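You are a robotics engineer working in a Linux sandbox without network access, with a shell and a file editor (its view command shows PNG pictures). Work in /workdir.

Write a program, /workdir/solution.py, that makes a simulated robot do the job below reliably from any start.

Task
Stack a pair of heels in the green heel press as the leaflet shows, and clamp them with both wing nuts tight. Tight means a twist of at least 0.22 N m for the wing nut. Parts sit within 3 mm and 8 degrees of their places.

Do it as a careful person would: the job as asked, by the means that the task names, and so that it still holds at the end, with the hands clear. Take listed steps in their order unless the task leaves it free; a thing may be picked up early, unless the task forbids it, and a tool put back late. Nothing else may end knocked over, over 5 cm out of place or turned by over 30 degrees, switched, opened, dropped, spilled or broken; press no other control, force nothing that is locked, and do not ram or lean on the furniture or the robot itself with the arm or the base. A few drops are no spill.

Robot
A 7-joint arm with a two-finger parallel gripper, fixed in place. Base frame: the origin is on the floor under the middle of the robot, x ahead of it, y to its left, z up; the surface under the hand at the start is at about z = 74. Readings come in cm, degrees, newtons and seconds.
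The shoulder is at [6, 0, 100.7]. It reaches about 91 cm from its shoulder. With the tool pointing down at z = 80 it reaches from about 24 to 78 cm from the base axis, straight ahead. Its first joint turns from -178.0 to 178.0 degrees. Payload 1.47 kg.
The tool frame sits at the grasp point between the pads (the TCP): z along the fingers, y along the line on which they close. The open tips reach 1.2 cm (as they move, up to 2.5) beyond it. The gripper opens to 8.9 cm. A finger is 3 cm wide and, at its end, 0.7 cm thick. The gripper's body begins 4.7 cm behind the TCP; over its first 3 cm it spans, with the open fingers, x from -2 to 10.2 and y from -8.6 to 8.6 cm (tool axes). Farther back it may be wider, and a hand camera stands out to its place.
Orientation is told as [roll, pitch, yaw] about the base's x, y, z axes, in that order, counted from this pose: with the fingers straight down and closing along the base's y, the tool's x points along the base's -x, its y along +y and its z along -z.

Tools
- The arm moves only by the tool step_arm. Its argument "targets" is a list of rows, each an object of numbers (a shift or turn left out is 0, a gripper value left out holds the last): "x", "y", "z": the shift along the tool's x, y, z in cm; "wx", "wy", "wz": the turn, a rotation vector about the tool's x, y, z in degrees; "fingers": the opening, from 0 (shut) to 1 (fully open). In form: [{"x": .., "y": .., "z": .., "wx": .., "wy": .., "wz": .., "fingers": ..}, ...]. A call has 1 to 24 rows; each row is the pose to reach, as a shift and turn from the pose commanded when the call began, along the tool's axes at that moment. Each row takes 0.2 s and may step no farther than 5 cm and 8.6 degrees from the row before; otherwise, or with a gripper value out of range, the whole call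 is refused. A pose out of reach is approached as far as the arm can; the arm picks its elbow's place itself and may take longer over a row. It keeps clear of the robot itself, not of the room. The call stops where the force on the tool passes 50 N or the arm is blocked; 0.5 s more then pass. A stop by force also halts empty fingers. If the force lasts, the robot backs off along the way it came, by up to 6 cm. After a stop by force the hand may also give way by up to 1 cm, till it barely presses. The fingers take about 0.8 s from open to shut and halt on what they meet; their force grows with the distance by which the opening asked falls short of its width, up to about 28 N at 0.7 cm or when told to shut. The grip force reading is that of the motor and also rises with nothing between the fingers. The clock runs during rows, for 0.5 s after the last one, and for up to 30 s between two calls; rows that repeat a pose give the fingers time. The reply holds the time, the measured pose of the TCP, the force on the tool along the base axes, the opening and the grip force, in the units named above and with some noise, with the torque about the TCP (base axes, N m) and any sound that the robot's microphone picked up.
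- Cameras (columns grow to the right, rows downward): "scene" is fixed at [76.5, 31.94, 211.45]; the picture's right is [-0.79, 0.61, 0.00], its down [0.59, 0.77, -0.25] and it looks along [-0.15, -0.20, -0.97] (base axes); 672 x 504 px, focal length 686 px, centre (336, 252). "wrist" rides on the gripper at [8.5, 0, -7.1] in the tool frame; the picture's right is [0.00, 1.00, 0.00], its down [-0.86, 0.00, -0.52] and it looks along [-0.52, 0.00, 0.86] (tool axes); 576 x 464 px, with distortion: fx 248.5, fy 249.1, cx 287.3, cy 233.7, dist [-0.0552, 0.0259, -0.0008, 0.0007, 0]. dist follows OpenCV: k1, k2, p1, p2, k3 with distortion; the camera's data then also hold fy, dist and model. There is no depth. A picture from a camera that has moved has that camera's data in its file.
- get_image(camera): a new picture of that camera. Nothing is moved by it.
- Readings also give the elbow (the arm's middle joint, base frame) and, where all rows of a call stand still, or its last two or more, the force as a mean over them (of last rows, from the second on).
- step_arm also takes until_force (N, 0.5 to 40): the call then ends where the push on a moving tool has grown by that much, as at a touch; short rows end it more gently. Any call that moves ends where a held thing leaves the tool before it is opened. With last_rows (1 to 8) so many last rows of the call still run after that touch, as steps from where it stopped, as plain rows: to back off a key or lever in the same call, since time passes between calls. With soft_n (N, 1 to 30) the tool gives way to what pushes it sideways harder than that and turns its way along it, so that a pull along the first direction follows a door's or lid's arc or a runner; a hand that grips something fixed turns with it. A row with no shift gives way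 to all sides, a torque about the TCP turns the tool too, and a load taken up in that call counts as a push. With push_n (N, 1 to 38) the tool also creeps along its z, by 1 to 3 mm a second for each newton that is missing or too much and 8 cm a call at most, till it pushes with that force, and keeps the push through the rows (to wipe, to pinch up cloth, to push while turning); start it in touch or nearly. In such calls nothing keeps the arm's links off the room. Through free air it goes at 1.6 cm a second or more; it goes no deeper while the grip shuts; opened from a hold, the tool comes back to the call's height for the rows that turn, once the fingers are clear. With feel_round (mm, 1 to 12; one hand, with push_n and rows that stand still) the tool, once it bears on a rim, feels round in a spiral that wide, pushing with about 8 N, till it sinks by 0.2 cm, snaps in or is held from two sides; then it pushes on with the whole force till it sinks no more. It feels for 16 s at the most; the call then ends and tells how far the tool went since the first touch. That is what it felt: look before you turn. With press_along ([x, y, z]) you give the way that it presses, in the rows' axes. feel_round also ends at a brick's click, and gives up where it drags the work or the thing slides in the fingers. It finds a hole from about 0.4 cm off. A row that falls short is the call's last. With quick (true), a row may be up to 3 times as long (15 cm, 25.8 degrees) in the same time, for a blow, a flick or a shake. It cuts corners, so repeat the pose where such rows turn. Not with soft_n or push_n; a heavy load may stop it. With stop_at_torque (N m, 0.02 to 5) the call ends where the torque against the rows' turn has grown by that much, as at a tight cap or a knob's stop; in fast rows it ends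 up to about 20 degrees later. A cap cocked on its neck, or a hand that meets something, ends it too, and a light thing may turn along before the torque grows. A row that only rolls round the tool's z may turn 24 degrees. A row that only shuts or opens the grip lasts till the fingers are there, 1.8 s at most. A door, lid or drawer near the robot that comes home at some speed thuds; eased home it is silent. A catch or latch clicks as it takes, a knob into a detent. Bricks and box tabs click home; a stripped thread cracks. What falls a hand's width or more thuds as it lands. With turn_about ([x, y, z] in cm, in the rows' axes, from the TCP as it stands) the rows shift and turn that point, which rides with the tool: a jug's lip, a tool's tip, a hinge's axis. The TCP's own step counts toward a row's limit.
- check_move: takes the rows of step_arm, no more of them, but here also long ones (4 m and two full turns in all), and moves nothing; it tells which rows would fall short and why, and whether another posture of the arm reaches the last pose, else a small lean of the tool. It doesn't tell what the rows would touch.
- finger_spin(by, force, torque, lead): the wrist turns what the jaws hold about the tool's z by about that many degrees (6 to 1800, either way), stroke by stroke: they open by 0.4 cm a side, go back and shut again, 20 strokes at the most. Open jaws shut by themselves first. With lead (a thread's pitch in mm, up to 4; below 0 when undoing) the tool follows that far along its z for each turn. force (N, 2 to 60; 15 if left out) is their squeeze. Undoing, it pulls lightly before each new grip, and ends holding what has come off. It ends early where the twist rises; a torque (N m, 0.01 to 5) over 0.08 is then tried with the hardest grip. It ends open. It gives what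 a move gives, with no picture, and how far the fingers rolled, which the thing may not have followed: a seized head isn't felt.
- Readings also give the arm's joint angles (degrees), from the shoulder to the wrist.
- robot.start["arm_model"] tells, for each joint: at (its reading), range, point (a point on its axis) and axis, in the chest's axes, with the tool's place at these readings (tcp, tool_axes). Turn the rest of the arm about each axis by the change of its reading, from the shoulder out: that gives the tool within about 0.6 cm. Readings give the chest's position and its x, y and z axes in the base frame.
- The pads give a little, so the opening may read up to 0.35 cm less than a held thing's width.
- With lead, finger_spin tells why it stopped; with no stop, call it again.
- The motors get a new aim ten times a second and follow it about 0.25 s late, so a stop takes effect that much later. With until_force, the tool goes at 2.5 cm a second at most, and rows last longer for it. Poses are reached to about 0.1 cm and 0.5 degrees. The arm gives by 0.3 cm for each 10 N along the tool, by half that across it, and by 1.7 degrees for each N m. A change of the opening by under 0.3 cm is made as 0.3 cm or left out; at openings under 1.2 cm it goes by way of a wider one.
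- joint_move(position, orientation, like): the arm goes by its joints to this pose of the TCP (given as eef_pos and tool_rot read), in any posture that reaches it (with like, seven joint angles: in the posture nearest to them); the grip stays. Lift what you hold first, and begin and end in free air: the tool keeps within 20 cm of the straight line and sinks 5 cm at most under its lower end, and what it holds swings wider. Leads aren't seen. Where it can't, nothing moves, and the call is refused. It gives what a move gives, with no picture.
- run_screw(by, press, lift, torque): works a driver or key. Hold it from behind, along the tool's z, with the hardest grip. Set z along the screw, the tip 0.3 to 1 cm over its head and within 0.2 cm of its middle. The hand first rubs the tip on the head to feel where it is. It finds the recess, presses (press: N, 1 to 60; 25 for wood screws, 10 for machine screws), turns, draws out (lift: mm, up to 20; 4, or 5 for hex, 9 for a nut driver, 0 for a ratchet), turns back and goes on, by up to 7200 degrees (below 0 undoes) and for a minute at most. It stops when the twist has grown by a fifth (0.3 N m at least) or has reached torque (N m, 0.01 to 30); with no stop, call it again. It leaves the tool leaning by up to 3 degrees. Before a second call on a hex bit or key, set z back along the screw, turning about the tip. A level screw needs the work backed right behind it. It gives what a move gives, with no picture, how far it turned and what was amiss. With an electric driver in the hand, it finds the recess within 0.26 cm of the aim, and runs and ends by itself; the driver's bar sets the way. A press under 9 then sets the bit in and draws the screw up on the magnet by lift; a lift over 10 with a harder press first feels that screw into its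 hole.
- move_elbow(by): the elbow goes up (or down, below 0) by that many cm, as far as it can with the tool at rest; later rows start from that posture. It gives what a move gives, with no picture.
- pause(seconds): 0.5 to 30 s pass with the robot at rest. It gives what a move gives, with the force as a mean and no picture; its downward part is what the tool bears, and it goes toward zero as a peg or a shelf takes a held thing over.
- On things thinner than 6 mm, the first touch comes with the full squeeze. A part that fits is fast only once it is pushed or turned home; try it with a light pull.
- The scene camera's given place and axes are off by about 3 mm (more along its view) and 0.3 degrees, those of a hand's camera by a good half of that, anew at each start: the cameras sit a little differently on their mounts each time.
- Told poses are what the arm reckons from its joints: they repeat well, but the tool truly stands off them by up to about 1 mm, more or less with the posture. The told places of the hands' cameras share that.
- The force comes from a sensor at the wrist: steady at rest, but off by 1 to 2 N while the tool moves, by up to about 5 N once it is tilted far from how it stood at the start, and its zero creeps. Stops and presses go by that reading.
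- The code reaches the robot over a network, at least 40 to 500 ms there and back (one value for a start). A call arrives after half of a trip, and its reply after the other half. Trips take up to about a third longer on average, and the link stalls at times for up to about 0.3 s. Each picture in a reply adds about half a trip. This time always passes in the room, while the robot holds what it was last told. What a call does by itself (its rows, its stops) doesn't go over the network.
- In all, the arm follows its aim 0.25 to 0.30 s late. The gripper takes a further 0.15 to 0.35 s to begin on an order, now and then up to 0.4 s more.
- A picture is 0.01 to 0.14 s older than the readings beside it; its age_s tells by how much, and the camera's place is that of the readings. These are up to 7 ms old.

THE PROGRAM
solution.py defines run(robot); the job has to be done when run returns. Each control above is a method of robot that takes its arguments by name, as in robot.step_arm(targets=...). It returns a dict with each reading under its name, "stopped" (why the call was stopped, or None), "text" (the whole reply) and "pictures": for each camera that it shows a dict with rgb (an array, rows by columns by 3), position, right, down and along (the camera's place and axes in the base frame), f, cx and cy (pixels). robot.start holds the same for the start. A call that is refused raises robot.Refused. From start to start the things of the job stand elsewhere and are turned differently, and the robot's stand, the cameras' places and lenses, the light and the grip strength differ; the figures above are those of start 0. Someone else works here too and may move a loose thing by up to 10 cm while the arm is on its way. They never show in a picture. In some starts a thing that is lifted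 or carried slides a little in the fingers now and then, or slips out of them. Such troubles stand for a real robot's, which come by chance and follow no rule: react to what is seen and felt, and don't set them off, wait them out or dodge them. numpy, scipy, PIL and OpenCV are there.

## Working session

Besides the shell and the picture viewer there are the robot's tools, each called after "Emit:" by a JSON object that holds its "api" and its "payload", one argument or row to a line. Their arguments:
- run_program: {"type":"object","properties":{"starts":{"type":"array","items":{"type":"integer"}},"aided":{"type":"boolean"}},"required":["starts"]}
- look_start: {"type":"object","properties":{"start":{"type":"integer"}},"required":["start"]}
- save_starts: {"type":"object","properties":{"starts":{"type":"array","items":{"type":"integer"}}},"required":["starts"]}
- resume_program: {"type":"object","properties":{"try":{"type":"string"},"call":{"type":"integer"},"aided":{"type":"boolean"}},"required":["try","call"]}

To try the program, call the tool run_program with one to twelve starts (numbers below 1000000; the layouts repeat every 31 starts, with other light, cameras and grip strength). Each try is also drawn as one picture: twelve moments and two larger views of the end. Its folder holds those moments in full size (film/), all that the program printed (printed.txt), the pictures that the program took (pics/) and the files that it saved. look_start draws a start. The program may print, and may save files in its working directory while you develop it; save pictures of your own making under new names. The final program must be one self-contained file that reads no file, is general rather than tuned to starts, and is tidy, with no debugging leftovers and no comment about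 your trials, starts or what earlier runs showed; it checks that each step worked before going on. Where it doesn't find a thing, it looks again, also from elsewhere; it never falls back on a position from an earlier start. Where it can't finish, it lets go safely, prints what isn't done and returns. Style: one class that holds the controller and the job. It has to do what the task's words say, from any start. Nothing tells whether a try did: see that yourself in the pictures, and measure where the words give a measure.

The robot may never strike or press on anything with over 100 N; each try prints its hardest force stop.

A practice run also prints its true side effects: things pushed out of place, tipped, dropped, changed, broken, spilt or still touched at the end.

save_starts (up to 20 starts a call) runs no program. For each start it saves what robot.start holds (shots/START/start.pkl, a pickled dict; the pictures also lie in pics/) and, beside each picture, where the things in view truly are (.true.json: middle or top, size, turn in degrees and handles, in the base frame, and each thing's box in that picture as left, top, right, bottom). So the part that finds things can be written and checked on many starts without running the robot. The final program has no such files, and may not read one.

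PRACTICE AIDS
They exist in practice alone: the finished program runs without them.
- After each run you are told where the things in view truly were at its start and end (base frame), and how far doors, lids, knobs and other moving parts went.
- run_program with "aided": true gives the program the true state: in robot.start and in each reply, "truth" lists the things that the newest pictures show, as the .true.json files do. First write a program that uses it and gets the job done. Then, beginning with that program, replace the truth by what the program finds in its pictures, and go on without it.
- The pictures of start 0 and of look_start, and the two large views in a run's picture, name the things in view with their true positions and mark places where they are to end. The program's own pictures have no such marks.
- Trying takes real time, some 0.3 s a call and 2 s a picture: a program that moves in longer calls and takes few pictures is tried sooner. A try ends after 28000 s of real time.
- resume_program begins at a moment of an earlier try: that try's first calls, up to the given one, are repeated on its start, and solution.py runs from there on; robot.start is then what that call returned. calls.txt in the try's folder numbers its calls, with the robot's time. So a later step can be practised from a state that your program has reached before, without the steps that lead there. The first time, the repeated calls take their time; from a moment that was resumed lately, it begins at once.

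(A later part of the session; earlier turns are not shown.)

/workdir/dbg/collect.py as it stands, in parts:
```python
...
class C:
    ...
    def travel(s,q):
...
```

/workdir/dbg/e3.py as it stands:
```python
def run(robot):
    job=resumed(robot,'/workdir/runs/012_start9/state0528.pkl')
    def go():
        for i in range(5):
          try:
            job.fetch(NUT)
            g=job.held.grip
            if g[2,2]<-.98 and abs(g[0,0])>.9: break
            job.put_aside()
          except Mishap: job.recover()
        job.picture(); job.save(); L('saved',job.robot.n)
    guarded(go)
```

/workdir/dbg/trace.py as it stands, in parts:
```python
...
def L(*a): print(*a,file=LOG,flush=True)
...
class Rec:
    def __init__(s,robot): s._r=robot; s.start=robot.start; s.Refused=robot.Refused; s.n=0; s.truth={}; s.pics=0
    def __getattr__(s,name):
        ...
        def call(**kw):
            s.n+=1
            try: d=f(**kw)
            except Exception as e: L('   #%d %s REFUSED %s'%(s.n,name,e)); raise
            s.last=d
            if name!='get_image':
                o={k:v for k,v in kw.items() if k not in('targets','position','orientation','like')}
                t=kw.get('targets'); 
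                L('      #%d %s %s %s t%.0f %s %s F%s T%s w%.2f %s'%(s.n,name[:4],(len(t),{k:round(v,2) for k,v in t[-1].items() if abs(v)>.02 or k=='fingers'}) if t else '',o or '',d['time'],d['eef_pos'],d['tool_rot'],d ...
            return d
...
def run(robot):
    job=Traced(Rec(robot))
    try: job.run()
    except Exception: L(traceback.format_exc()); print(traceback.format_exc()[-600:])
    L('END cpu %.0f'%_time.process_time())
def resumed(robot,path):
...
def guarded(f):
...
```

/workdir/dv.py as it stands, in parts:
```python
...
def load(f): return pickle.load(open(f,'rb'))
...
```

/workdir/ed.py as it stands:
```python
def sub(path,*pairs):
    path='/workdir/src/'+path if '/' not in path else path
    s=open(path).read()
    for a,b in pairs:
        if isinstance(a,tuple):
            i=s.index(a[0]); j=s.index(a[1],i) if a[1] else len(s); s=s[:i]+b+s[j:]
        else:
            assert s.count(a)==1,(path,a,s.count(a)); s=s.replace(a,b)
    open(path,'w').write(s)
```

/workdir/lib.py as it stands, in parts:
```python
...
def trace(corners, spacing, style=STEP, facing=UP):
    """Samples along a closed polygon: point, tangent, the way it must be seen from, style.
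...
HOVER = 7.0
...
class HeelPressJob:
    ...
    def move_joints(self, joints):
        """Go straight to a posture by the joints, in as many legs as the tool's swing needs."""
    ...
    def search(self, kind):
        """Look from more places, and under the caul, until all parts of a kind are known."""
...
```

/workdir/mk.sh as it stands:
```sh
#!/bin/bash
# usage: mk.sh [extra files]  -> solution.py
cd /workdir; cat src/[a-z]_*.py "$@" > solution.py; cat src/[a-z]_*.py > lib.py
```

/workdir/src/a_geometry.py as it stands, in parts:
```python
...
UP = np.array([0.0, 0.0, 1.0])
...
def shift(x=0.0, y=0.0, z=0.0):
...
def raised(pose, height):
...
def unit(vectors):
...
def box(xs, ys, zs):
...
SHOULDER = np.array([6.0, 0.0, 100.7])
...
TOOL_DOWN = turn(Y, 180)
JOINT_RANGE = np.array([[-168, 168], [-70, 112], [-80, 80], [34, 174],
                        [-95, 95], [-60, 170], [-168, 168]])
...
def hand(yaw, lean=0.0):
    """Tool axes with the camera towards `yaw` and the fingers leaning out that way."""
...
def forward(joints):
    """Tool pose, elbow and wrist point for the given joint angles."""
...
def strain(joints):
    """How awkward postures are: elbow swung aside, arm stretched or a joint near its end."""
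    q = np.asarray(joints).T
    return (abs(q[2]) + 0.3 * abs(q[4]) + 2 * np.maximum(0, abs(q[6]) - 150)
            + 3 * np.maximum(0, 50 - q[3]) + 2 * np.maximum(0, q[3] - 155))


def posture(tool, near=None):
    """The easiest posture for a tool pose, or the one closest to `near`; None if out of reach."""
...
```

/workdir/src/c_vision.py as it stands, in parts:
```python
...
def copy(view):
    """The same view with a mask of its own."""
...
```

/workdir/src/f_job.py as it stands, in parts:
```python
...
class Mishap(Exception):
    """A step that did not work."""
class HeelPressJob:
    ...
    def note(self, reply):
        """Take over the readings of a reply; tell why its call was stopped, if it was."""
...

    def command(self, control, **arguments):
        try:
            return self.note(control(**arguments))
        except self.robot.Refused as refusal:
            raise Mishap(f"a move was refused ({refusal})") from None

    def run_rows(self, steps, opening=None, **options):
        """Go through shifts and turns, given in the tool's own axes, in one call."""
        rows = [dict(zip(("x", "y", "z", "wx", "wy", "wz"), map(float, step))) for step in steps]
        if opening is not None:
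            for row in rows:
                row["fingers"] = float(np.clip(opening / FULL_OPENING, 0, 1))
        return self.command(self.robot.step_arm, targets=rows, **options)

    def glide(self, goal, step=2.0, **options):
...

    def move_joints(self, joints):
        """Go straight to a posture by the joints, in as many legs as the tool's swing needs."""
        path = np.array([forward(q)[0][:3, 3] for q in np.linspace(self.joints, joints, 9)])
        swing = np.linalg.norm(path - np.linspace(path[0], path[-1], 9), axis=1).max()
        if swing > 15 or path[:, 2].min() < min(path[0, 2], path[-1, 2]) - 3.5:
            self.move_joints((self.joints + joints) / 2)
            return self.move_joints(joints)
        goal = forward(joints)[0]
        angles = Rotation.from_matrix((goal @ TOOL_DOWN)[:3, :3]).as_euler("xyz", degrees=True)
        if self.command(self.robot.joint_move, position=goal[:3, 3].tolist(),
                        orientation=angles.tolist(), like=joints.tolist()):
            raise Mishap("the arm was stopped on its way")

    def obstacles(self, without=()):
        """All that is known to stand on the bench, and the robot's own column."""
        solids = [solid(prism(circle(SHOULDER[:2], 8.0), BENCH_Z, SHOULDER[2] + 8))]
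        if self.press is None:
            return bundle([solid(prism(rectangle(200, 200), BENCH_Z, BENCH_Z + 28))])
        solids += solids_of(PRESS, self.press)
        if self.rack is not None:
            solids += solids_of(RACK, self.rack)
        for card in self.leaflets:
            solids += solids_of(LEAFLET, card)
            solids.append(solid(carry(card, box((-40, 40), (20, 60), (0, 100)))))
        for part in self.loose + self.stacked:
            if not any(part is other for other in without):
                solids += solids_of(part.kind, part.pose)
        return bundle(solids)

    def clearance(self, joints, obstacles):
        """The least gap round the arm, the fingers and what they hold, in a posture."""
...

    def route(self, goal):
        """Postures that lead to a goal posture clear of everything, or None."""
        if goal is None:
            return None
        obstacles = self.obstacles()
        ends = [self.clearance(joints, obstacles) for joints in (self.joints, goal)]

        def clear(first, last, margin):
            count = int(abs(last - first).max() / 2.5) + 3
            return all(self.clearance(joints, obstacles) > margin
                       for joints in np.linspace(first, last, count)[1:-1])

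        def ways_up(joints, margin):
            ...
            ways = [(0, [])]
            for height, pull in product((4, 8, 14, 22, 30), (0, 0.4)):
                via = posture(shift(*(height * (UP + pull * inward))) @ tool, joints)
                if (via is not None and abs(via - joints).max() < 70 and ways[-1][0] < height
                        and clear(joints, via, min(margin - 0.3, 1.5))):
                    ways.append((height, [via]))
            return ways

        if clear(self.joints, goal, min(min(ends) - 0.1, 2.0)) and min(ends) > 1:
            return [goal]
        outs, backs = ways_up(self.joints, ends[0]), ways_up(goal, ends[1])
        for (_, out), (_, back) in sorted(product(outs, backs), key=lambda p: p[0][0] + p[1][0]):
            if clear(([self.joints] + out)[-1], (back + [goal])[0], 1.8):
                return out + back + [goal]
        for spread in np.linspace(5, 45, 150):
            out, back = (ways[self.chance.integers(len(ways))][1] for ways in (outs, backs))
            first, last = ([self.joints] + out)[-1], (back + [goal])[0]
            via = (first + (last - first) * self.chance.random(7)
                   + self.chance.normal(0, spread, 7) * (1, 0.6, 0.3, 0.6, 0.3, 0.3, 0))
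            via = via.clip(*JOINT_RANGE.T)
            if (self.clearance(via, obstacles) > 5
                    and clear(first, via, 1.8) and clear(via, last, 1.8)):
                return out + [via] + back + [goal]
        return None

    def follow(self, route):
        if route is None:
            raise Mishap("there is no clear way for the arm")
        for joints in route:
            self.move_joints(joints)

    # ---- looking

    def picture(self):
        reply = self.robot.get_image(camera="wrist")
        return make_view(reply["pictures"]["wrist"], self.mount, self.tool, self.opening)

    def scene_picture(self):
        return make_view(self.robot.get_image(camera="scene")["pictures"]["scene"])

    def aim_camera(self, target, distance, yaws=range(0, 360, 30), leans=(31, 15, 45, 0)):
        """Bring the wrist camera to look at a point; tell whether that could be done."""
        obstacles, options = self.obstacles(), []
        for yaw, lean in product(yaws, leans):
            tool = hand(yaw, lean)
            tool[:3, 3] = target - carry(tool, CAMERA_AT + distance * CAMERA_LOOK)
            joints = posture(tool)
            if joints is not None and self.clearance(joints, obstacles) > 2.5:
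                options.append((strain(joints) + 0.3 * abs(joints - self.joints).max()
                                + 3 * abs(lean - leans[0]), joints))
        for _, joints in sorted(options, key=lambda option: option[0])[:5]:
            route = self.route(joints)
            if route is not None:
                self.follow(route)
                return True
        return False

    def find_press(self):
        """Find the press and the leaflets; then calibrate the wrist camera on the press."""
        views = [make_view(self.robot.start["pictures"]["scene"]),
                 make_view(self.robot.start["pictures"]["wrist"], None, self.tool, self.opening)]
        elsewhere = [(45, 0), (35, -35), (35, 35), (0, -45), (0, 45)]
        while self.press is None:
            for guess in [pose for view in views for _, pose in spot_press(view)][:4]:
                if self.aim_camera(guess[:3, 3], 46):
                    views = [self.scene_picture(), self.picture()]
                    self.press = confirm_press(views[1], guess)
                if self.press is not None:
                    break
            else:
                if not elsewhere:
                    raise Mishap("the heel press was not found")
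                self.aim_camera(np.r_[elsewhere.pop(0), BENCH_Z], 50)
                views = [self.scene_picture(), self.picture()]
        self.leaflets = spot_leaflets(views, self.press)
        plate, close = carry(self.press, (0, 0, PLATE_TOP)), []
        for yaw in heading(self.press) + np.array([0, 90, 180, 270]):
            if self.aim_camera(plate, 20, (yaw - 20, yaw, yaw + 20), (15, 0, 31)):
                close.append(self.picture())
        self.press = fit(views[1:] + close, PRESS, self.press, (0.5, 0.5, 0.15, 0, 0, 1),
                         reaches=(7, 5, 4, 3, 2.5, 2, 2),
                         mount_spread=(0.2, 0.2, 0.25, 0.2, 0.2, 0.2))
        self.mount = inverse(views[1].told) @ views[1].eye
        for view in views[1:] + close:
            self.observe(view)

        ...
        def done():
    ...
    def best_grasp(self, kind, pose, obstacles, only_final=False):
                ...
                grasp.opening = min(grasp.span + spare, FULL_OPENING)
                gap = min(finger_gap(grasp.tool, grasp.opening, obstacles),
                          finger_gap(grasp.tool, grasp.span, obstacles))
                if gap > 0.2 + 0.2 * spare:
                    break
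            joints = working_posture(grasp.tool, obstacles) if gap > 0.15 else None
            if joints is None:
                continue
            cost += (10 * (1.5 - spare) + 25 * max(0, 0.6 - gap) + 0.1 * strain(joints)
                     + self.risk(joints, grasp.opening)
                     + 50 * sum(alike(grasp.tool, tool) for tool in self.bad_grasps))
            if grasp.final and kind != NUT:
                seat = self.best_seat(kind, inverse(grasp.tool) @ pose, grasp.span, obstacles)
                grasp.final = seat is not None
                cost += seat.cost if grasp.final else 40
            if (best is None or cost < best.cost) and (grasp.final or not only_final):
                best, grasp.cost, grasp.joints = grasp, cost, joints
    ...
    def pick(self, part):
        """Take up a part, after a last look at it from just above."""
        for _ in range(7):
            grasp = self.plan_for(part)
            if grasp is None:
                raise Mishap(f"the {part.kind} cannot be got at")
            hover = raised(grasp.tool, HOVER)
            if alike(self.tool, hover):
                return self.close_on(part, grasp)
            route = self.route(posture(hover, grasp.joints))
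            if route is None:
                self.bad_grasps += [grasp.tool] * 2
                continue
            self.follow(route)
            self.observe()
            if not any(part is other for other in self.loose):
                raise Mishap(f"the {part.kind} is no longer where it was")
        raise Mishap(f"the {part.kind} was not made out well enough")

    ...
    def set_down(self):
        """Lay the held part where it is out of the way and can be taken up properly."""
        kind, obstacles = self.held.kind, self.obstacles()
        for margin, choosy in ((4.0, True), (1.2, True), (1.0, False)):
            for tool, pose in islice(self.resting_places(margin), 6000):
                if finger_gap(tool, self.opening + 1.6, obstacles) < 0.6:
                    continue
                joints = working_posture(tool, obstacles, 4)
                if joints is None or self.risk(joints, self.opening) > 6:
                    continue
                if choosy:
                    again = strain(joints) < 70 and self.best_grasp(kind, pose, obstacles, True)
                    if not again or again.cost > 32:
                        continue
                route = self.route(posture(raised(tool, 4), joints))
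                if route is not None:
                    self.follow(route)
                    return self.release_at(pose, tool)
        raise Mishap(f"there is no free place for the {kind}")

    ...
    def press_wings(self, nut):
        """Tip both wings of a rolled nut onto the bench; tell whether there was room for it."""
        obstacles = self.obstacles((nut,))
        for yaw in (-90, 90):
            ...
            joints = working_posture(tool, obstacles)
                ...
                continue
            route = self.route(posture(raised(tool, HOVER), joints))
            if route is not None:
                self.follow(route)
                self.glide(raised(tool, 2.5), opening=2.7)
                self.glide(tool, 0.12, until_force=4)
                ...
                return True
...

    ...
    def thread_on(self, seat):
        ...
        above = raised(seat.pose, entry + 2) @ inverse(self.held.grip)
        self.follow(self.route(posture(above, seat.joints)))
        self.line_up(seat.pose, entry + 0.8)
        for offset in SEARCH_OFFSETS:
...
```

View /workdir/runs/014_start9/film.png

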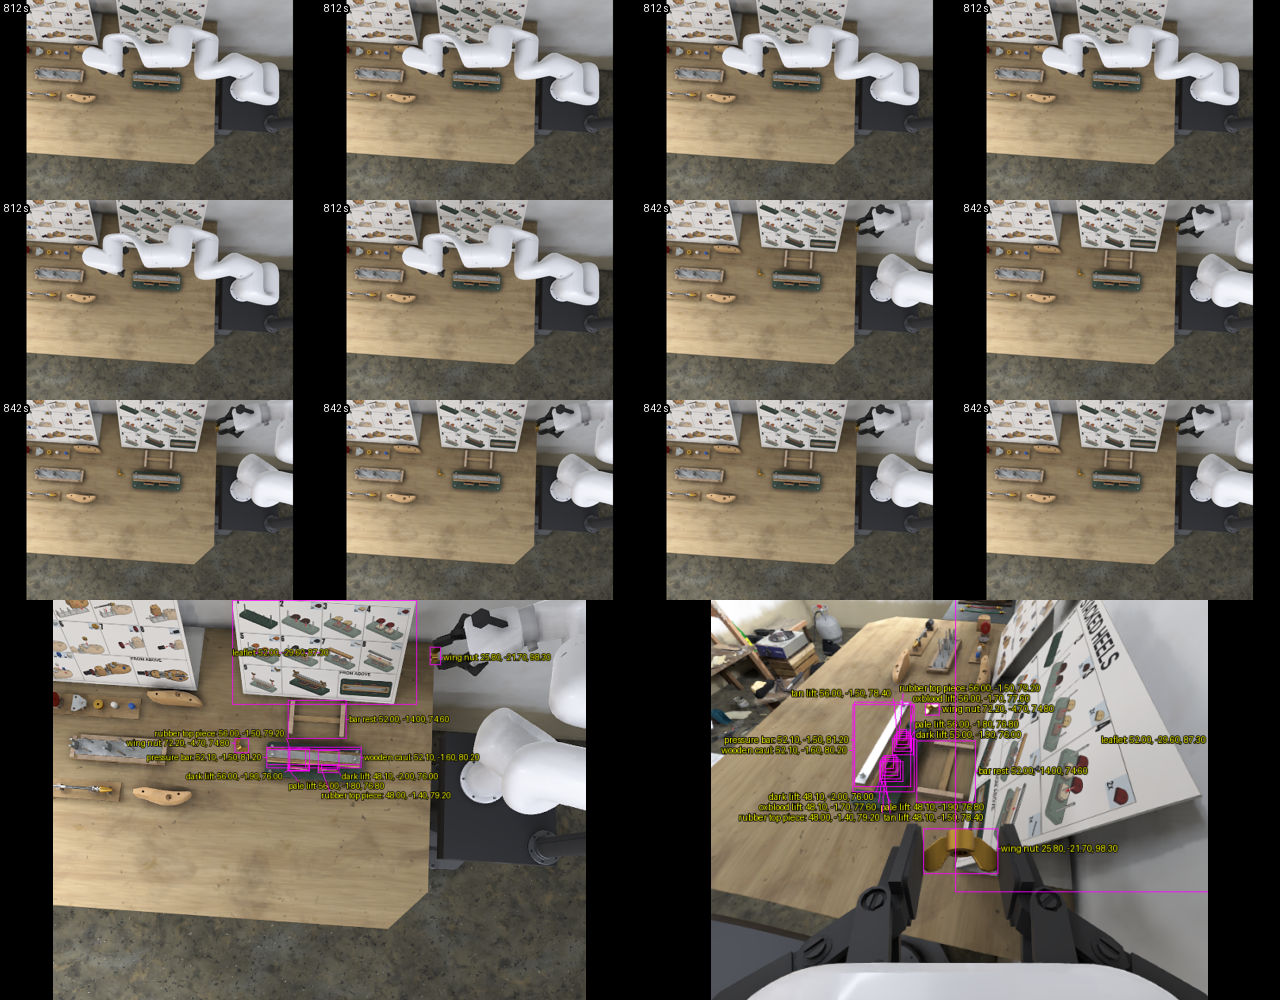

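```bash
cd /workdir && python3 - <<'EOF'
from ed import sub
sub('f_job.py',("box((-40, 40), (20, 60), (0, 100))","box((-150, 150), (20, 90), (0, 100))"))
sub('dbg/trace.py',("L('   #%d %s REFUSED %s'%(s.n,name,e)); raise","L('   #%d %s REFUSED %s'%(s.n,name,e),s.last['joint angles'],np.array(kw.get('like',0))); raise"),
("s.truth={}; s.pics=0","s.truth={}; s.pics=0; s.last=robot.start"),
("d['grip_width'],d['stopped'] or ''))","d['grip_width'],(d['stopped'] or '')[:70]),*(('q',np.round(d['joint angles']).astype(int),'dq %.0f'%abs(np.array(d['joint angles'])-kw['like']).max()) if 'like' in kw else ()))"))
EOF
python3 -c "
import pickle; d=pickle.load(open('shots/9/start.pkl','rb')); print([j['range'] for j in d['arm_model']['joints']] if 'joints' in d['arm_model'] else d['arm_model'])"
cat > dbg/e4.py <<'EOF'
def run(robot):
    job=resumed(robot,'/workdir/runs/011_start9/state0506.pkl')
    def go():
        r=np.random.default_rng(1); n=0
        while n<70:
            a=r.uniform(-1.2,1.3); d=r.uniform(14,45)
            t=shift(6+d*np.cos(a),d*np.sin(a),r.uniform(83,92))@hand(r.uniform(0,360),r.choice([0,0,15,30,45,63]))
            q=posture(t)
            if q is None or job.clearance(q,job.obstacles())<3: continue
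            route=job.route(q)
            if route is None: L('NOROUTE',job.joints,q); continue
            n+=1
            try: job.follow(route)
            except Mishap: pass
    guarded(go)
EOF
./mk.sh dbg/trace.py dbg/e4.py
```

```text
{'at': [-45.27, -13.46, 24.04, 105.13, 5.45, 87.12, 158.03], 'range': [[-175.0, 175.0], [-116.0, 118.0], [-175.0, 175.0], [-3.0, 181.0], [-175.0, 175.0], [-95.0, 178.0], [-175.0, 175.0]], 'point': [[6.0, 0.0, 0.0], [6.0, 0.0, 0.0], [1.2, 4.84, 28.5], [6.0, 3.04, 29.61], [38.33, -9.28, 35.65], [38.33, -9.28, 35.65], [45.38, -12.14, 25.96]], 'axis': [[0.0, 0.0, 1.0], [0.7105, 0.7037, 0.0], [-0.1638, 0.1653, 0.9725], [0.3699, 0.9242, -0.0948], [0.9256, -0.3755, -0.0487], [0.3759, 0.9267, 0.0001], [0.0015, -0.0005, -1.0]], 'slides': [False, False, False, False, False, False, False], 'tcp': [45.41, -12.15, 10.98], 'tool_axes': [[-1.0, 0.002, -0.0015], [0.002, 1.0, -0.0005], [0.0015, -0.0005, -1.0]]}
```

Emit:
{"api": "resume_program", "payload": {
  "try": "011_start9",
  "call": 506
}}

```text
start 9: the program ran to its end; ended at 1090 s after 85 calls; force stops 0; side effects: none; picture: runs/015_start9/film.png
truly, at the start (base frame, cm): dark lift middle [69.3, 3.5, 74.4], turned -120.0 degrees; dark lift middle [29.3, -2.2, 74.4], turned 169.0 degrees; pale lift middle [37.3, 19.0, 74.4], turned 39.0 degrees; pale lift middle [67.9, 15.9, 74.4], turned -147.0 degrees; oxblood lift middle [33.8, -14.3, 74.4], turned -22.0 degrees; oxblood lift middle [84.6, -5.0, 74.4], turned -9.0 degrees; tan lift middle [41.4, 9.6, 74.4], turned -174.0 degrees; tan lift middle [31.6, 7.6, 74.4], turned -10.0 degrees; rubber top piece middle [72.7, -9.3, 74.4], turned 40.0 degrees; rubber top piece middle [53.9, 19.5,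 74.4], turned -68.0 degrees; wooden caul middle [52.0, -11.2, 75.8], turned 180.0 degrees; pressure bar middle [52.0, -17.3, 75.6], turned 180.0 degrees; wing nut middle [76.0, -15.1, 74.8], turned -1.0 degrees; wing nut middle [25.8, -21.8, 74.8], turned -80.0 degrees; leaflet middle [52.0, -29.6, 87.3], turned 180.0 degrees; bar rest middle [52.0, -14.0, 74.6], turned 180.0 degrees
truly, at the end (base frame, cm): dark lift middle [48.1, -2.0, 76.0], turned 180.0 degrees; dark lift middle [56.0, -1.9, 76.0], turned 180.0 degrees; pale lift middle [56.0, -1.8, 76.8], turned 180.0 degrees; pale lift middle [48.1, -1.9, 76.8], turned -180.0 degrees; oxblood lift middle [56.0, -1.7, 77.6], turned 180.0 degrees; oxblood lift middle [48.1, -1.7, 77.6], turned -180.0 degrees; tan lift middle [56.0, -1.5, 78.4], turned 180.0 degrees; tan lift middle [48.1, -1.5, 78.4], turned -180.0 degrees; rubber top piece middle [48.0, -1.4, 79.2], turned -179.0 degrees; rubber top piece middle [56.0, -1.5, 79.2], turned 180.0 degrees; wooden caul middle [52.1, -1.6, 80.2], turned -180.0 degrees; pressure bar middle [52.1, -1.5, 81.2], turned 180.0 degrees; wing nut middle [76.0, -15.1, 74.8], turned -1.0 degrees; wing nut middle [25.8, -21.8, 74.8], turned -80.0 degrees; bar rest middle [52.0, -14.0, 74.6], turned 180.0 degrees; leaflet middle [52.0, -29.6, 87.3], turned 180.0 degrees
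```

```bash
cd /workdir && grep -E "REFUSED|NOROUTE|stopped" runs/015_start9/log.txt | cut -c1-200; python3 - <<'EOF'
import re,numpy as np
Q=[];
for l in open('/workdir/runs/015_start9/log.txt'):
    m=re.search(r'q \[(.*)\] dq (\d+)',l)
    if m:
        Q.append([int(x) for x in m.group(1).split()]+[int(m.group(2))])
Q=np.array(Q); print(len(Q),Q.min(0),Q.max(0)); print(Q[Q[:,7]>6]); print(np.sort(Q[:,3])[-20:])
EOF
```

```text
85 [-126  -54  -78   74  -81  -59 -169    0] [128  51  86 158  72 123 169  48]
[[  78   -4   -9  142  -28   63  144    8]
 [  26   -1  -12  129    0   51   89   48]
 [  80   -2   -6  132  -13   61  137   12]
 [ -73  -18   86  134    8   76  157   14]
 [  62   -4   -2  134  -36   59  116   12]
 [ -22   -6   14  147   60   57 -132    8]
 [  54   -1  -54  138   12   70 -162   14]
 [  36   -7   10  133    2   54  -88    7]
 [ -72   -1   52  126    1   54  -50   10]
 [  61   -1   -9  129    0   52   48    8]
 [  93    1  -28  132    1   47   45   12]
 [  75   -1  -40  134   42   74 -136   17]
 [ -44    2   21  130   -1   48    6   10]
 [  20    0    0  144  -38   17  -74    7]]
[145 146 146 147 147 147 147 148 148 148 149 149 150 150 150 150 152 152
 154 158]
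```

```bash
cd /workdir && cat > dbg/e4.py <<'EOF'
def run(robot):
    job=resumed(robot,'/workdir/runs/012_start9/state0528.pkl')
    def go():
        t0=job.tool.copy(); q0=job.joints.copy(); L(q0)
        inward = unit((SHOULDER - t0[:3, 3]) * (1, 1, 0))
        for h,p in((4,0),(8,0),(14,0),(4,.4),(8,.4),(14,.4),(22,.4),(22,0),(30,.4)):
            q=posture(shift(*(h*(UP+p*inward)))@t0,q0)
            if q is None: continue
            L(h,p,q,'%.1f'%job.clearance(q,job.obstacles()))
            try: job.move_joints(q); job.move_joints(q0)
            except Mishap: pass
        for d in([30,0,0,0,0,0,0],[30,-20,0,0,0,0,0],[30,-20,-30,-10,-30,0,60],[0,-20,0,5,0,0,0],[0,-20,0,10,0,0,0],[0,-20,0,15,0,0,0]):
            q=q0+d; L(q,'%.1f'%job.clearance(q,job.obstacles()))
            if job.clearance(q,job.obstacles())<1: continue
            try: job.move_joints(q); job.move_joints(q0)
            except Mishap: pass
    guarded(go)
EOF
./mk.sh dbg/trace.py dbg/e4.py
```

```text
(no output)
```

Emit:
{"api": "resume_program", "payload": {
  "try": "014_start9",
  "call": 541
}}

```text
start 9: the program ran to its end; ended at 869 s after 20 calls; force stops 0; side effects: hp nut1 is still touched; picture: runs/016_start9/film.png
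truly, at the start (base frame, cm): dark lift middle [69.3, 3.5, 74.4], turned -120.0 degrees; dark lift middle [29.3, -2.2, 74.4], turned 169.0 degrees; pale lift middle [37.3, 19.0, 74.4], turned 39.0 degrees; pale lift middle [67.9, 15.9, 74.4], turned -147.0 degrees; oxblood lift middle [33.8, -14.3, 74.4], turned -22.0 degrees; oxblood lift middle [84.6, -5.0, 74.4], turned -9.0 degrees; tan lift middle [41.4, 9.6, 74.4], turned -174.0 degrees; tan lift middle [31.6, 7.6, 74.4], turned -10.0 degrees; rubber top piece middle [72.7, -9.3, 74.4], turned 40.0 degrees; rubber top piece middle [53.9, 19.5, 74.4], turned -68.0 degrees; wooden caul middle [52.0, -11.2, 75.8], turned 180.0 degrees; pressure bar middle [52.0, -17.3, 75.6], turned 180.0 degrees; wing nut middle [76.0, -15.1, 74.8], turned -1.0 degrees; wing nut middle [25.8, -21.8, 74.8], turned -80.0 degrees; leaflet middle [52.0, -29.6, 87.3], turned 180.0 degrees; bar rest middle [52.0, -14.0, 74.6], turned 180.0 degrees
truly, at the end (base frame, cm): dark lift middle [48.1, -2.0, 76.0], turned 180.0 degrees; dark lift middle [56.0, -1.9, 76.0], turned 180.0 degrees; pale lift middle [56.0, -1.8, 76.8], turned 180.0 degrees; pale lift middle [48.1, -1.9, 76.8], turned -180.0 degrees; oxblood lift middle [56.0, -1.7, 77.6], turned 180.0 degrees; oxblood lift middle [48.1, -1.7, 77.6], turned -180.0 degrees; tan lift middle [56.0, -1.5, 78.4], turned 180.0 degrees; tan lift middle [48.1, -1.5, 78.4], turned -180.0 degrees; rubber top piece middle [48.0, -1.4, 79.2], turned -179.0 degrees; rubber top piece middle [56.0, -1.5, 79.2], turned 180.0 degrees; wooden caul middle [52.1, -1.6, 80.2], turned -180.0 degrees; pressure bar middle [52.1, -1.5, 81.2], turned 180.0 degrees; wing nut middle [72.2, -4.7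, 74.8], turned -46.0 degrees; wing nut middle [25.9, -21.8, 79.4], turned -80.0 degrees; leaflet middle [52.0, -29.6, 87.3], turned 180.0 degrees; bar rest middle [52.0, -14.0, 74.6], turned 180.0 degrees
```

```bash
cd /workdir && grep -v MISHAP runs/016_start9/log.txt | sed -E 's/join .* q /ok /' | cut -c1-170
```

```text
[-123.8    3.8   31.9  161.5   69.9   65.4 -163. ]
4 0 [-113.82   -7.9    21.24  163.17   68.24   73.12 -156.  ] -1.6
      #529 ok [-110   -8   17  163   68   73 -156] dq 4
      #530 ok [-109    3   17  162   70   66 -163] dq 15
8 0 [-124.13  -19.6    29.83  163.31   67.69   83.44 -150.  ] -0.6
      #531 ok [-119  -19   24  163   67   82 -150] dq 6
      #532 ok [-117    4   25  162   70   66 -163] dq 7
14 0 [-125.55  -32.45   27.06  161.24   65.79   95.6  -141.  ] 0.5
      #533 ok [-120  -31   22  162   64   93 -140] dq 6
      #534 ok [-117    4   25  161   70   66 -163] dq 7
4 0.4 [-102.27   -9.59    6.87  165.42   65.05   72.64 -156.  ] -2.5
      #535 ok [ -99  -10    4  166   64   72 -156] dq 3
      #536 ok [-118    4   27  162   70   66 -163] dq 6
8 0.4 [-133.32  -26.     33.03  166.85   64.38   90.33 -153.  ] -0.9
      #537 ok [-127  -25   27  167   63   88 -152] dq 6
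      #538 ok [-124    4   32  162   70   65 -163] dq 0
14 0.4 [-129.15  -40.35   18.85  166.69   56.03  103.01 -144.  ] -0.6
      #539 ok [-128  -40   17  167   56  102 -144] dq 1
      #540 ok [-120    4   28  162   70   66 -163] dq 4
22 0.4 [-124.68  -50.67    2.73  160.95   47.11  115.19 -132.  ] 3.9
      #541 ok [-119  -51   -2  162   46  112 -129] dq 6
      #542 ok [-116    4   24  161   70   66 -163] dq 8
22 0 [-122.1   -40.77   18.51  154.97   63.06  105.04 -129.  ] 4.8
      #543 ok [-121  -41   18  155   63  105 -129] dq 1
      #544 ok [-121    4   29  162   70   66 -163] dq 3
30 0.4 [-123.98  -53.69   -5.83  150.38   44.05  126.67 -123.  ] 2.7
      #545 ok [-118  -54  -10  151   44  123 -120] dq 6
      #546 ok [-115    4   23  162   70   66 -163] dq 9
[ -93.8    3.8   31.9  161.5   69.9   65.4 -163. ] 1.0
      #547 ok [ -98    4   35  162   70   65 -163] dq 4
      #548 ok [-110    4   18  161   70   66 -163] dq 14
[ -93.8  -16.2   31.9  161.5   69.9   65.4 -163. ] -0.8
[ -93.8  -16.2    1.9  151.5   39.9   65.4 -103. ] 0.8
[-123.8  -16.2   31.9  166.5   69.9   65.4 -163. ] -2.1
[-123.8  -16.2   31.9  171.5   69.9   65.4 -163. ] -3.2
[-123.8  -16.2   31.9  176.5   69.9   65.4 -163. ] -4.1
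```

```bash
cd /workdir && python3 - <<'EOF'
from ed import sub
sub('a_geometry.py',("[34, 174]","[34, 164]"),
('''+ 2 * np.maximum(0, q[3] - 155))''','''+ 2 * np.maximum(0, q[3] - 152))'''))
sub('f_job.py',
(('    def command(self','    def run_rows'),''),
("        return self.command(self.robot.step_arm, targets=rows, **options)\n",
'''        try:
            return self.note(self.robot.step_arm(targets=rows, **options))
        except self.robot.Refused as refusal:
            raise Mishap(f"a move was refused ({refusal})") from None
'''),
(('    def move_joints(self','    def obstacles'),'''    def move_joints(self, joints):
        """Go straight to a posture by the joints; tell whether the robot agreed to it."""
        path = np.array([forward(q)[0][:3, 3] for q in np.linspace(self.joints, joints, 9)])
        swing = np.linalg.norm(path - np.linspace(path[0], path[-1], 9), axis=1).max()
        if swing > 14 or path[:, 2].min() < min(path[0, 2], path[-1, 2]) - 3:
            return self.move_joints((self.joints + joints) / 2) and self.move_joints(joints)
        goal = forward(joints)[0]
        angles = Rotation.from_matrix((goal @ TOOL_DOWN)[:3, :3]).as_euler("xyz", degrees=True)
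        try:
            reply = self.robot.joint_move(position=goal[:3, 3].tolist(),
                                          orientation=angles.tolist(), like=joints.tolist())
        except self.robot.Refused:
            return False
        if self.note(reply):
            raise Mishap("the arm was stopped on its way")
        return True

'''),
('''    def route(self, goal):
        """Postures that lead to a goal posture clear of everything, or None."""
        if goal is None:
            return None
''','''    def route(self, goal, detour):
        """Postures that lead to a goal posture clear of everything, or None."""
'''),
(('        if clear(self.joints, goal, min(min','        for spread in'),'''        if not detour and min(ends) > 1 and clear(self.joints, goal, min(min(ends) - 0.1, 2.0)):
            return [goal]
        outs, backs = ways_up(self.joints, ends[0]), ways_up(goal, ends[1])
        for (_, out), (_, back) in sorted(product(outs, backs), key=lambda p: p[0][0] + p[1][0]):
            if not detour and clear(([self.joints] + out)[-1], (back + [goal])[0], 1.8):
                return out + back + [goal]
'''),
(('    def follow(self','    # ---- looking'),'''    def travel(self, goal):
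        """Go to a posture by a clear route; tell whether that could be done."""
        for attempt in range(0 if goal is None else 6):
            route = self.route(goal, attempt > 0)
            if route is None:
                break
            if all(self.move_joints(joints) for joints in route):
                return True
        return False

'''),
(('        for _, joints in sorted(options, key=lambda option: option[0])[:5]','    def find_press'),'''        options.sort(key=lambda option: option[0])
        return any(self.travel(joints) for _, joints in options[:5])

'''),
('''            route = self.route(posture(hover, grasp.joints))
            if route is None:
                self.bad_grasps += [grasp.tool] * 2
                continue
            self.follow(route)
''','''            if not self.travel(posture(hover, grasp.joints)):
                self.bad_grasps += [grasp.tool] * 2
                continue
'''),
('''                route = self.route(posture(raised(tool, 4), joints))
                if route is not None:
                    self.follow(route)
''','''                if self.travel(posture(raised(tool, 4), joints)):
'''),
('''            route = self.route(posture(raised(tool, HOVER), joints))
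            if route is not None:
                self.follow(route)
''','''            if self.travel(posture(raised(tool, HOVER), joints)):
'''),
('''        self.follow(self.route(posture(above, seat.joints)))
''','''        if not self.travel(posture(above, seat.joints)):
            return False
'''),
("25 * max(0, 0.6 - gap) + 0.1 * strain(joints)","25 * max(0, 0.6 - gap) + (strain(joints) / 17) ** 2"),
)
EOF
./mk.sh dbg/trace.py dbg/e3.py; python3 -c "import lib"
```

```text
(no output)
```

Emit:
{"api": "resume_program", "payload": {
  "try": "012_start9",
  "call": 528,
  "aided": true
}}

```text
start 9: the program ran to its end; ended at 867 s after 14 calls; force stops 0; side effects: hp nut1 is still touched; picture: runs/017_start9/film.png
truly, at the start (base frame, cm): dark lift middle [69.3, 3.5, 74.4], turned -120.0 degrees; dark lift middle [29.3, -2.2, 74.4], turned 169.0 degrees; pale lift middle [37.3, 19.0, 74.4], turned 39.0 degrees; pale lift middle [67.9, 15.9, 74.4], turned -147.0 degrees; oxblood lift middle [33.8, -14.3, 74.4], turned -22.0 degrees; oxblood lift middle [84.6, -5.0, 74.4], turned -9.0 degrees; tan lift middle [41.4, 9.6, 74.4], turned -174.0 degrees; tan lift middle [31.6, 7.6, 74.4], turned -10.0 degrees; rubber top piece middle [72.7, -9.3, 74.4], turned 40.0 degrees; rubber top piece middle [53.9, 19.5, 74.4], turned -68.0 degrees; wooden caul middle [52.0, -11.2, 75.8], turned 180.0 degrees; pressure bar middle [52.0, -17.3, 75.6], turned 180.0 degrees; wing nut middle [76.0, -15.1, 74.8], turned -1.0 degrees; wing nut middle [25.8, -21.8, 74.8], turned -80.0 degrees; leaflet middle [52.0, -29.6, 87.3], turned 180.0 degrees; bar rest middle [52.0, -14.0, 74.6], turned 180.0 degrees
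truly, at the end (base frame, cm): dark lift middle [48.1, -2.0, 76.0], turned 180.0 degrees; dark lift middle [56.0, -1.9, 76.0], turned 180.0 degrees; pale lift middle [56.0, -1.8, 76.8], turned 180.0 degrees; pale lift middle [48.1, -1.9, 76.8], turned -180.0 degrees; oxblood lift middle [56.0, -1.7, 77.6], turned 180.0 degrees; oxblood lift middle [48.1, -1.7, 77.6], turned -180.0 degrees; tan lift middle [56.0, -1.5, 78.4], turned 180.0 degrees; tan lift middle [48.1, -1.5, 78.4], turned -180.0 degrees; rubber top piece middle [48.0, -1.4, 79.2], turned -179.0 degrees; rubber top piece middle [56.0, -1.5, 79.2], turned 180.0 degrees; wooden caul middle [52.1, -1.6, 80.2], turned -180.0 degrees; pressure bar middle [52.1, -1.5, 81.2], turned 180.0 degrees; wing nut middle [72.2, -4.7, 74.8], turned -46.0 degrees; wing nut middle [25.8, -21.8, 79.3], turned -80.0 degrees; leaflet middle [52.0, -29.6, 87.3], turned 180.0 degrees; bar rest middle [52.0, -14.0, 74.6], turned 180.0 degrees
n.py", line 1212, in <genexpr>
    if all(self.move_joints(joints) for joints in route):
           ~~~~~~~~~~~~~~~~^^^^^^^^
  File "solution.py", line 1135, in move_joints
    reply = self.robot.joint_move(position=goal[:3, 3].tolist(),
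                                  orientation=angles.tolist(), like=joints.tolist())
  File "solution.py", line 1726, in call
    except Exception as e: L('   #%d %s REFUSED %s'%(s.n,name,e),s.last['joint angles'],np.array(kw.get('like',0))); raise
                                                                 ~~~~~~^^^^^^^^^^^^^^^^
KeyError: 'joint angles'
```

```bash
cd /workdir && grep -vE "#[0-9]+ (join|pict|step)" runs/017_start9/log.txt | cut -c1-200
```

```text
FETCH wing nut at call 528 cpu 0
  grasp wing nut (27.01 -21.62 74.80 y-79.7 t90.0) tool y10 lean 63 span 4.4 open 5.9 cost 40 final True err [ 0.08 -0.03 -0.  ] yaw -80/-80.0 tilt 90/90
    grip wing nut [-0.21  0.06  3.49] up [-0.43  0.01 -0.9 ] x [ 0.02  1.   -0.  ] shift 0.11 final True agree 0.90 err [ 0.15 -0.06 -0.08] yaw -79/-80.0 tilt 88/90
Traceback (most recent call last):
  File "solution.py", line 1725, in call
    try: d=f(**kw)
           ~^^^^^^
Refused: it found no way there; nothing moved

During handling of the above exception, another exception occurred:

Traceback (most recent call last):
  File "solution.py", line 1778, in guarded
    try: f()
         ~^^
  File "solution.py", line 1788, in go
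    job.put_aside()
    ~~~~~~~~~~~~~^^
  File "solution.py", line 1671, in put_aside
    self.set_down()
    ~~~~~~~~~~~~~^^
  File "solution.py", line 1547, in set_down
    if self.travel(posture(raised(tool, 4), joints)):
       ~~~~~~~~~~~^^^^^^^^^^^^^^^^^^^^^^^^^^^^^^^^^^
  File "solution.py", line 1212, in travel
    if all(self.move_joints(joints) for joints in route):
       ~~~^^^^^^^^^^^^^^^^^^^^^^^^^^^^^^^^^^^^^^^^^^^^^^
  File "solution.py", line 1212, in <genexpr>
    if all(self.move_joints(joints) for joints in route):
           ~~~~~~~~~~~~~~~~^^^^^^^^
  File "solution.py", line 1135, in move_joints
    reply = self.robot.joint_move(position=goal[:3, 3].tolist(),
  File "solution.py", line 1726, in call
    except Exception as e: L('   #%d %s REFUSED %s'%(s.n,name,e),s.last['joint angles'],np.array(kw.get('like',0))); raise
                                                                 ~~~~~~^^^^^^^^^^^^^^^^
KeyError: 'joint angles'
```

```bash
cd /workdir && python3 - <<'EOF'
from ed import sub
sub('dbg/trace.py',("s.last['joint angles'],np.array(kw.get('like',0))); raise","s.q,np.array(kw.get('like',0)),np.array(kw.get('position',0))); raise"),
("s.last=robot.start","s.last=robot.start; s.q=robot.start.get('joint angles')"),("            s.last=d\n","            s.last=d; s.q=d.get('joint angles',s.q)\n"),
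("print(traceback.format_exc()[-600:])\n    L('END","print(traceback.format_exc()[-200:])\n    L('END"),
("    try: f()\n    except Exception: L(traceback.format_exc()); print(traceback.format_exc()[-600:])","    try: f()\n    except Exception: L(traceback.format_exc()[-900:]); print(traceback.format_exc()[-150:])"))
EOF
./mk.sh dbg/trace.py dbg/e3.py
```

```text
(no output)
```

Emit:
{"api": "resume_program", "payload": {
  "try": "012_start9",
  "call": 528,
  "aided": true
}}

```text
start 9: the simulator could not run this start; take another
```

```bash
cd /workdir && grep -vE "#[0-9]+ (join|pict|step)" runs/018_start9/log.txt | cut -c1-240
```

```text
FETCH wing nut at call 528 cpu 1
  grasp wing nut (27.02 -21.63 74.81 y-79.8 t90.0) tool y10 lean 63 span 4.4 open 5.9 cost 36 final True err [ 0.08 -0.03  0.01] yaw -80/-80.0 tilt 90/90
    grip wing nut [-0.11  0.03  3.59] up [-0.44  0.01 -0.9 ] x [ 0.02  1.   -0.  ] shift 0.17 final True agree 0.91 err [ 0.16 -0.01 -0.13] yaw -79/-80.0 tilt 89/90
```

```bash
cd /workdir && tail -4 runs/018_start9/log.txt | cut -c1-240; ls runs/018_start9; cat runs/018_start9/printed.txt | tail
```

```text
      #539 step (1, {'fingers': 0.0})  t836 [23.96, -22.11, 76.48] [0.1, 63.0, -169.7] F[-0.5, -0.3, -0.3] T[-0.05, -0.13, 0.01] w4.36 
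      #540 step (5, {'x': 4.01, 'z': -2.04})  t838 [23.99, -22.12, 80.98] [0.1, 63.0, -169.8] F[-0.2, 0.0, -0.5] T[-0.09, -0.1, -0.05] w4.36 
      #541 picture
    grip wing nut [-0.11  0.03  3.59] up [-0.44  0.01 -0.9 ] x [ 0.02  1.   -0.  ] shift 0.17 final True agree 0.91 err [ 0.16 -0.01 -0.13] yaw -79/-80.0 tilt 89/90
c0533.pkl
c0541.pkl
log.txt
pics
printed.txt
solution.py
state0528.pkl
```

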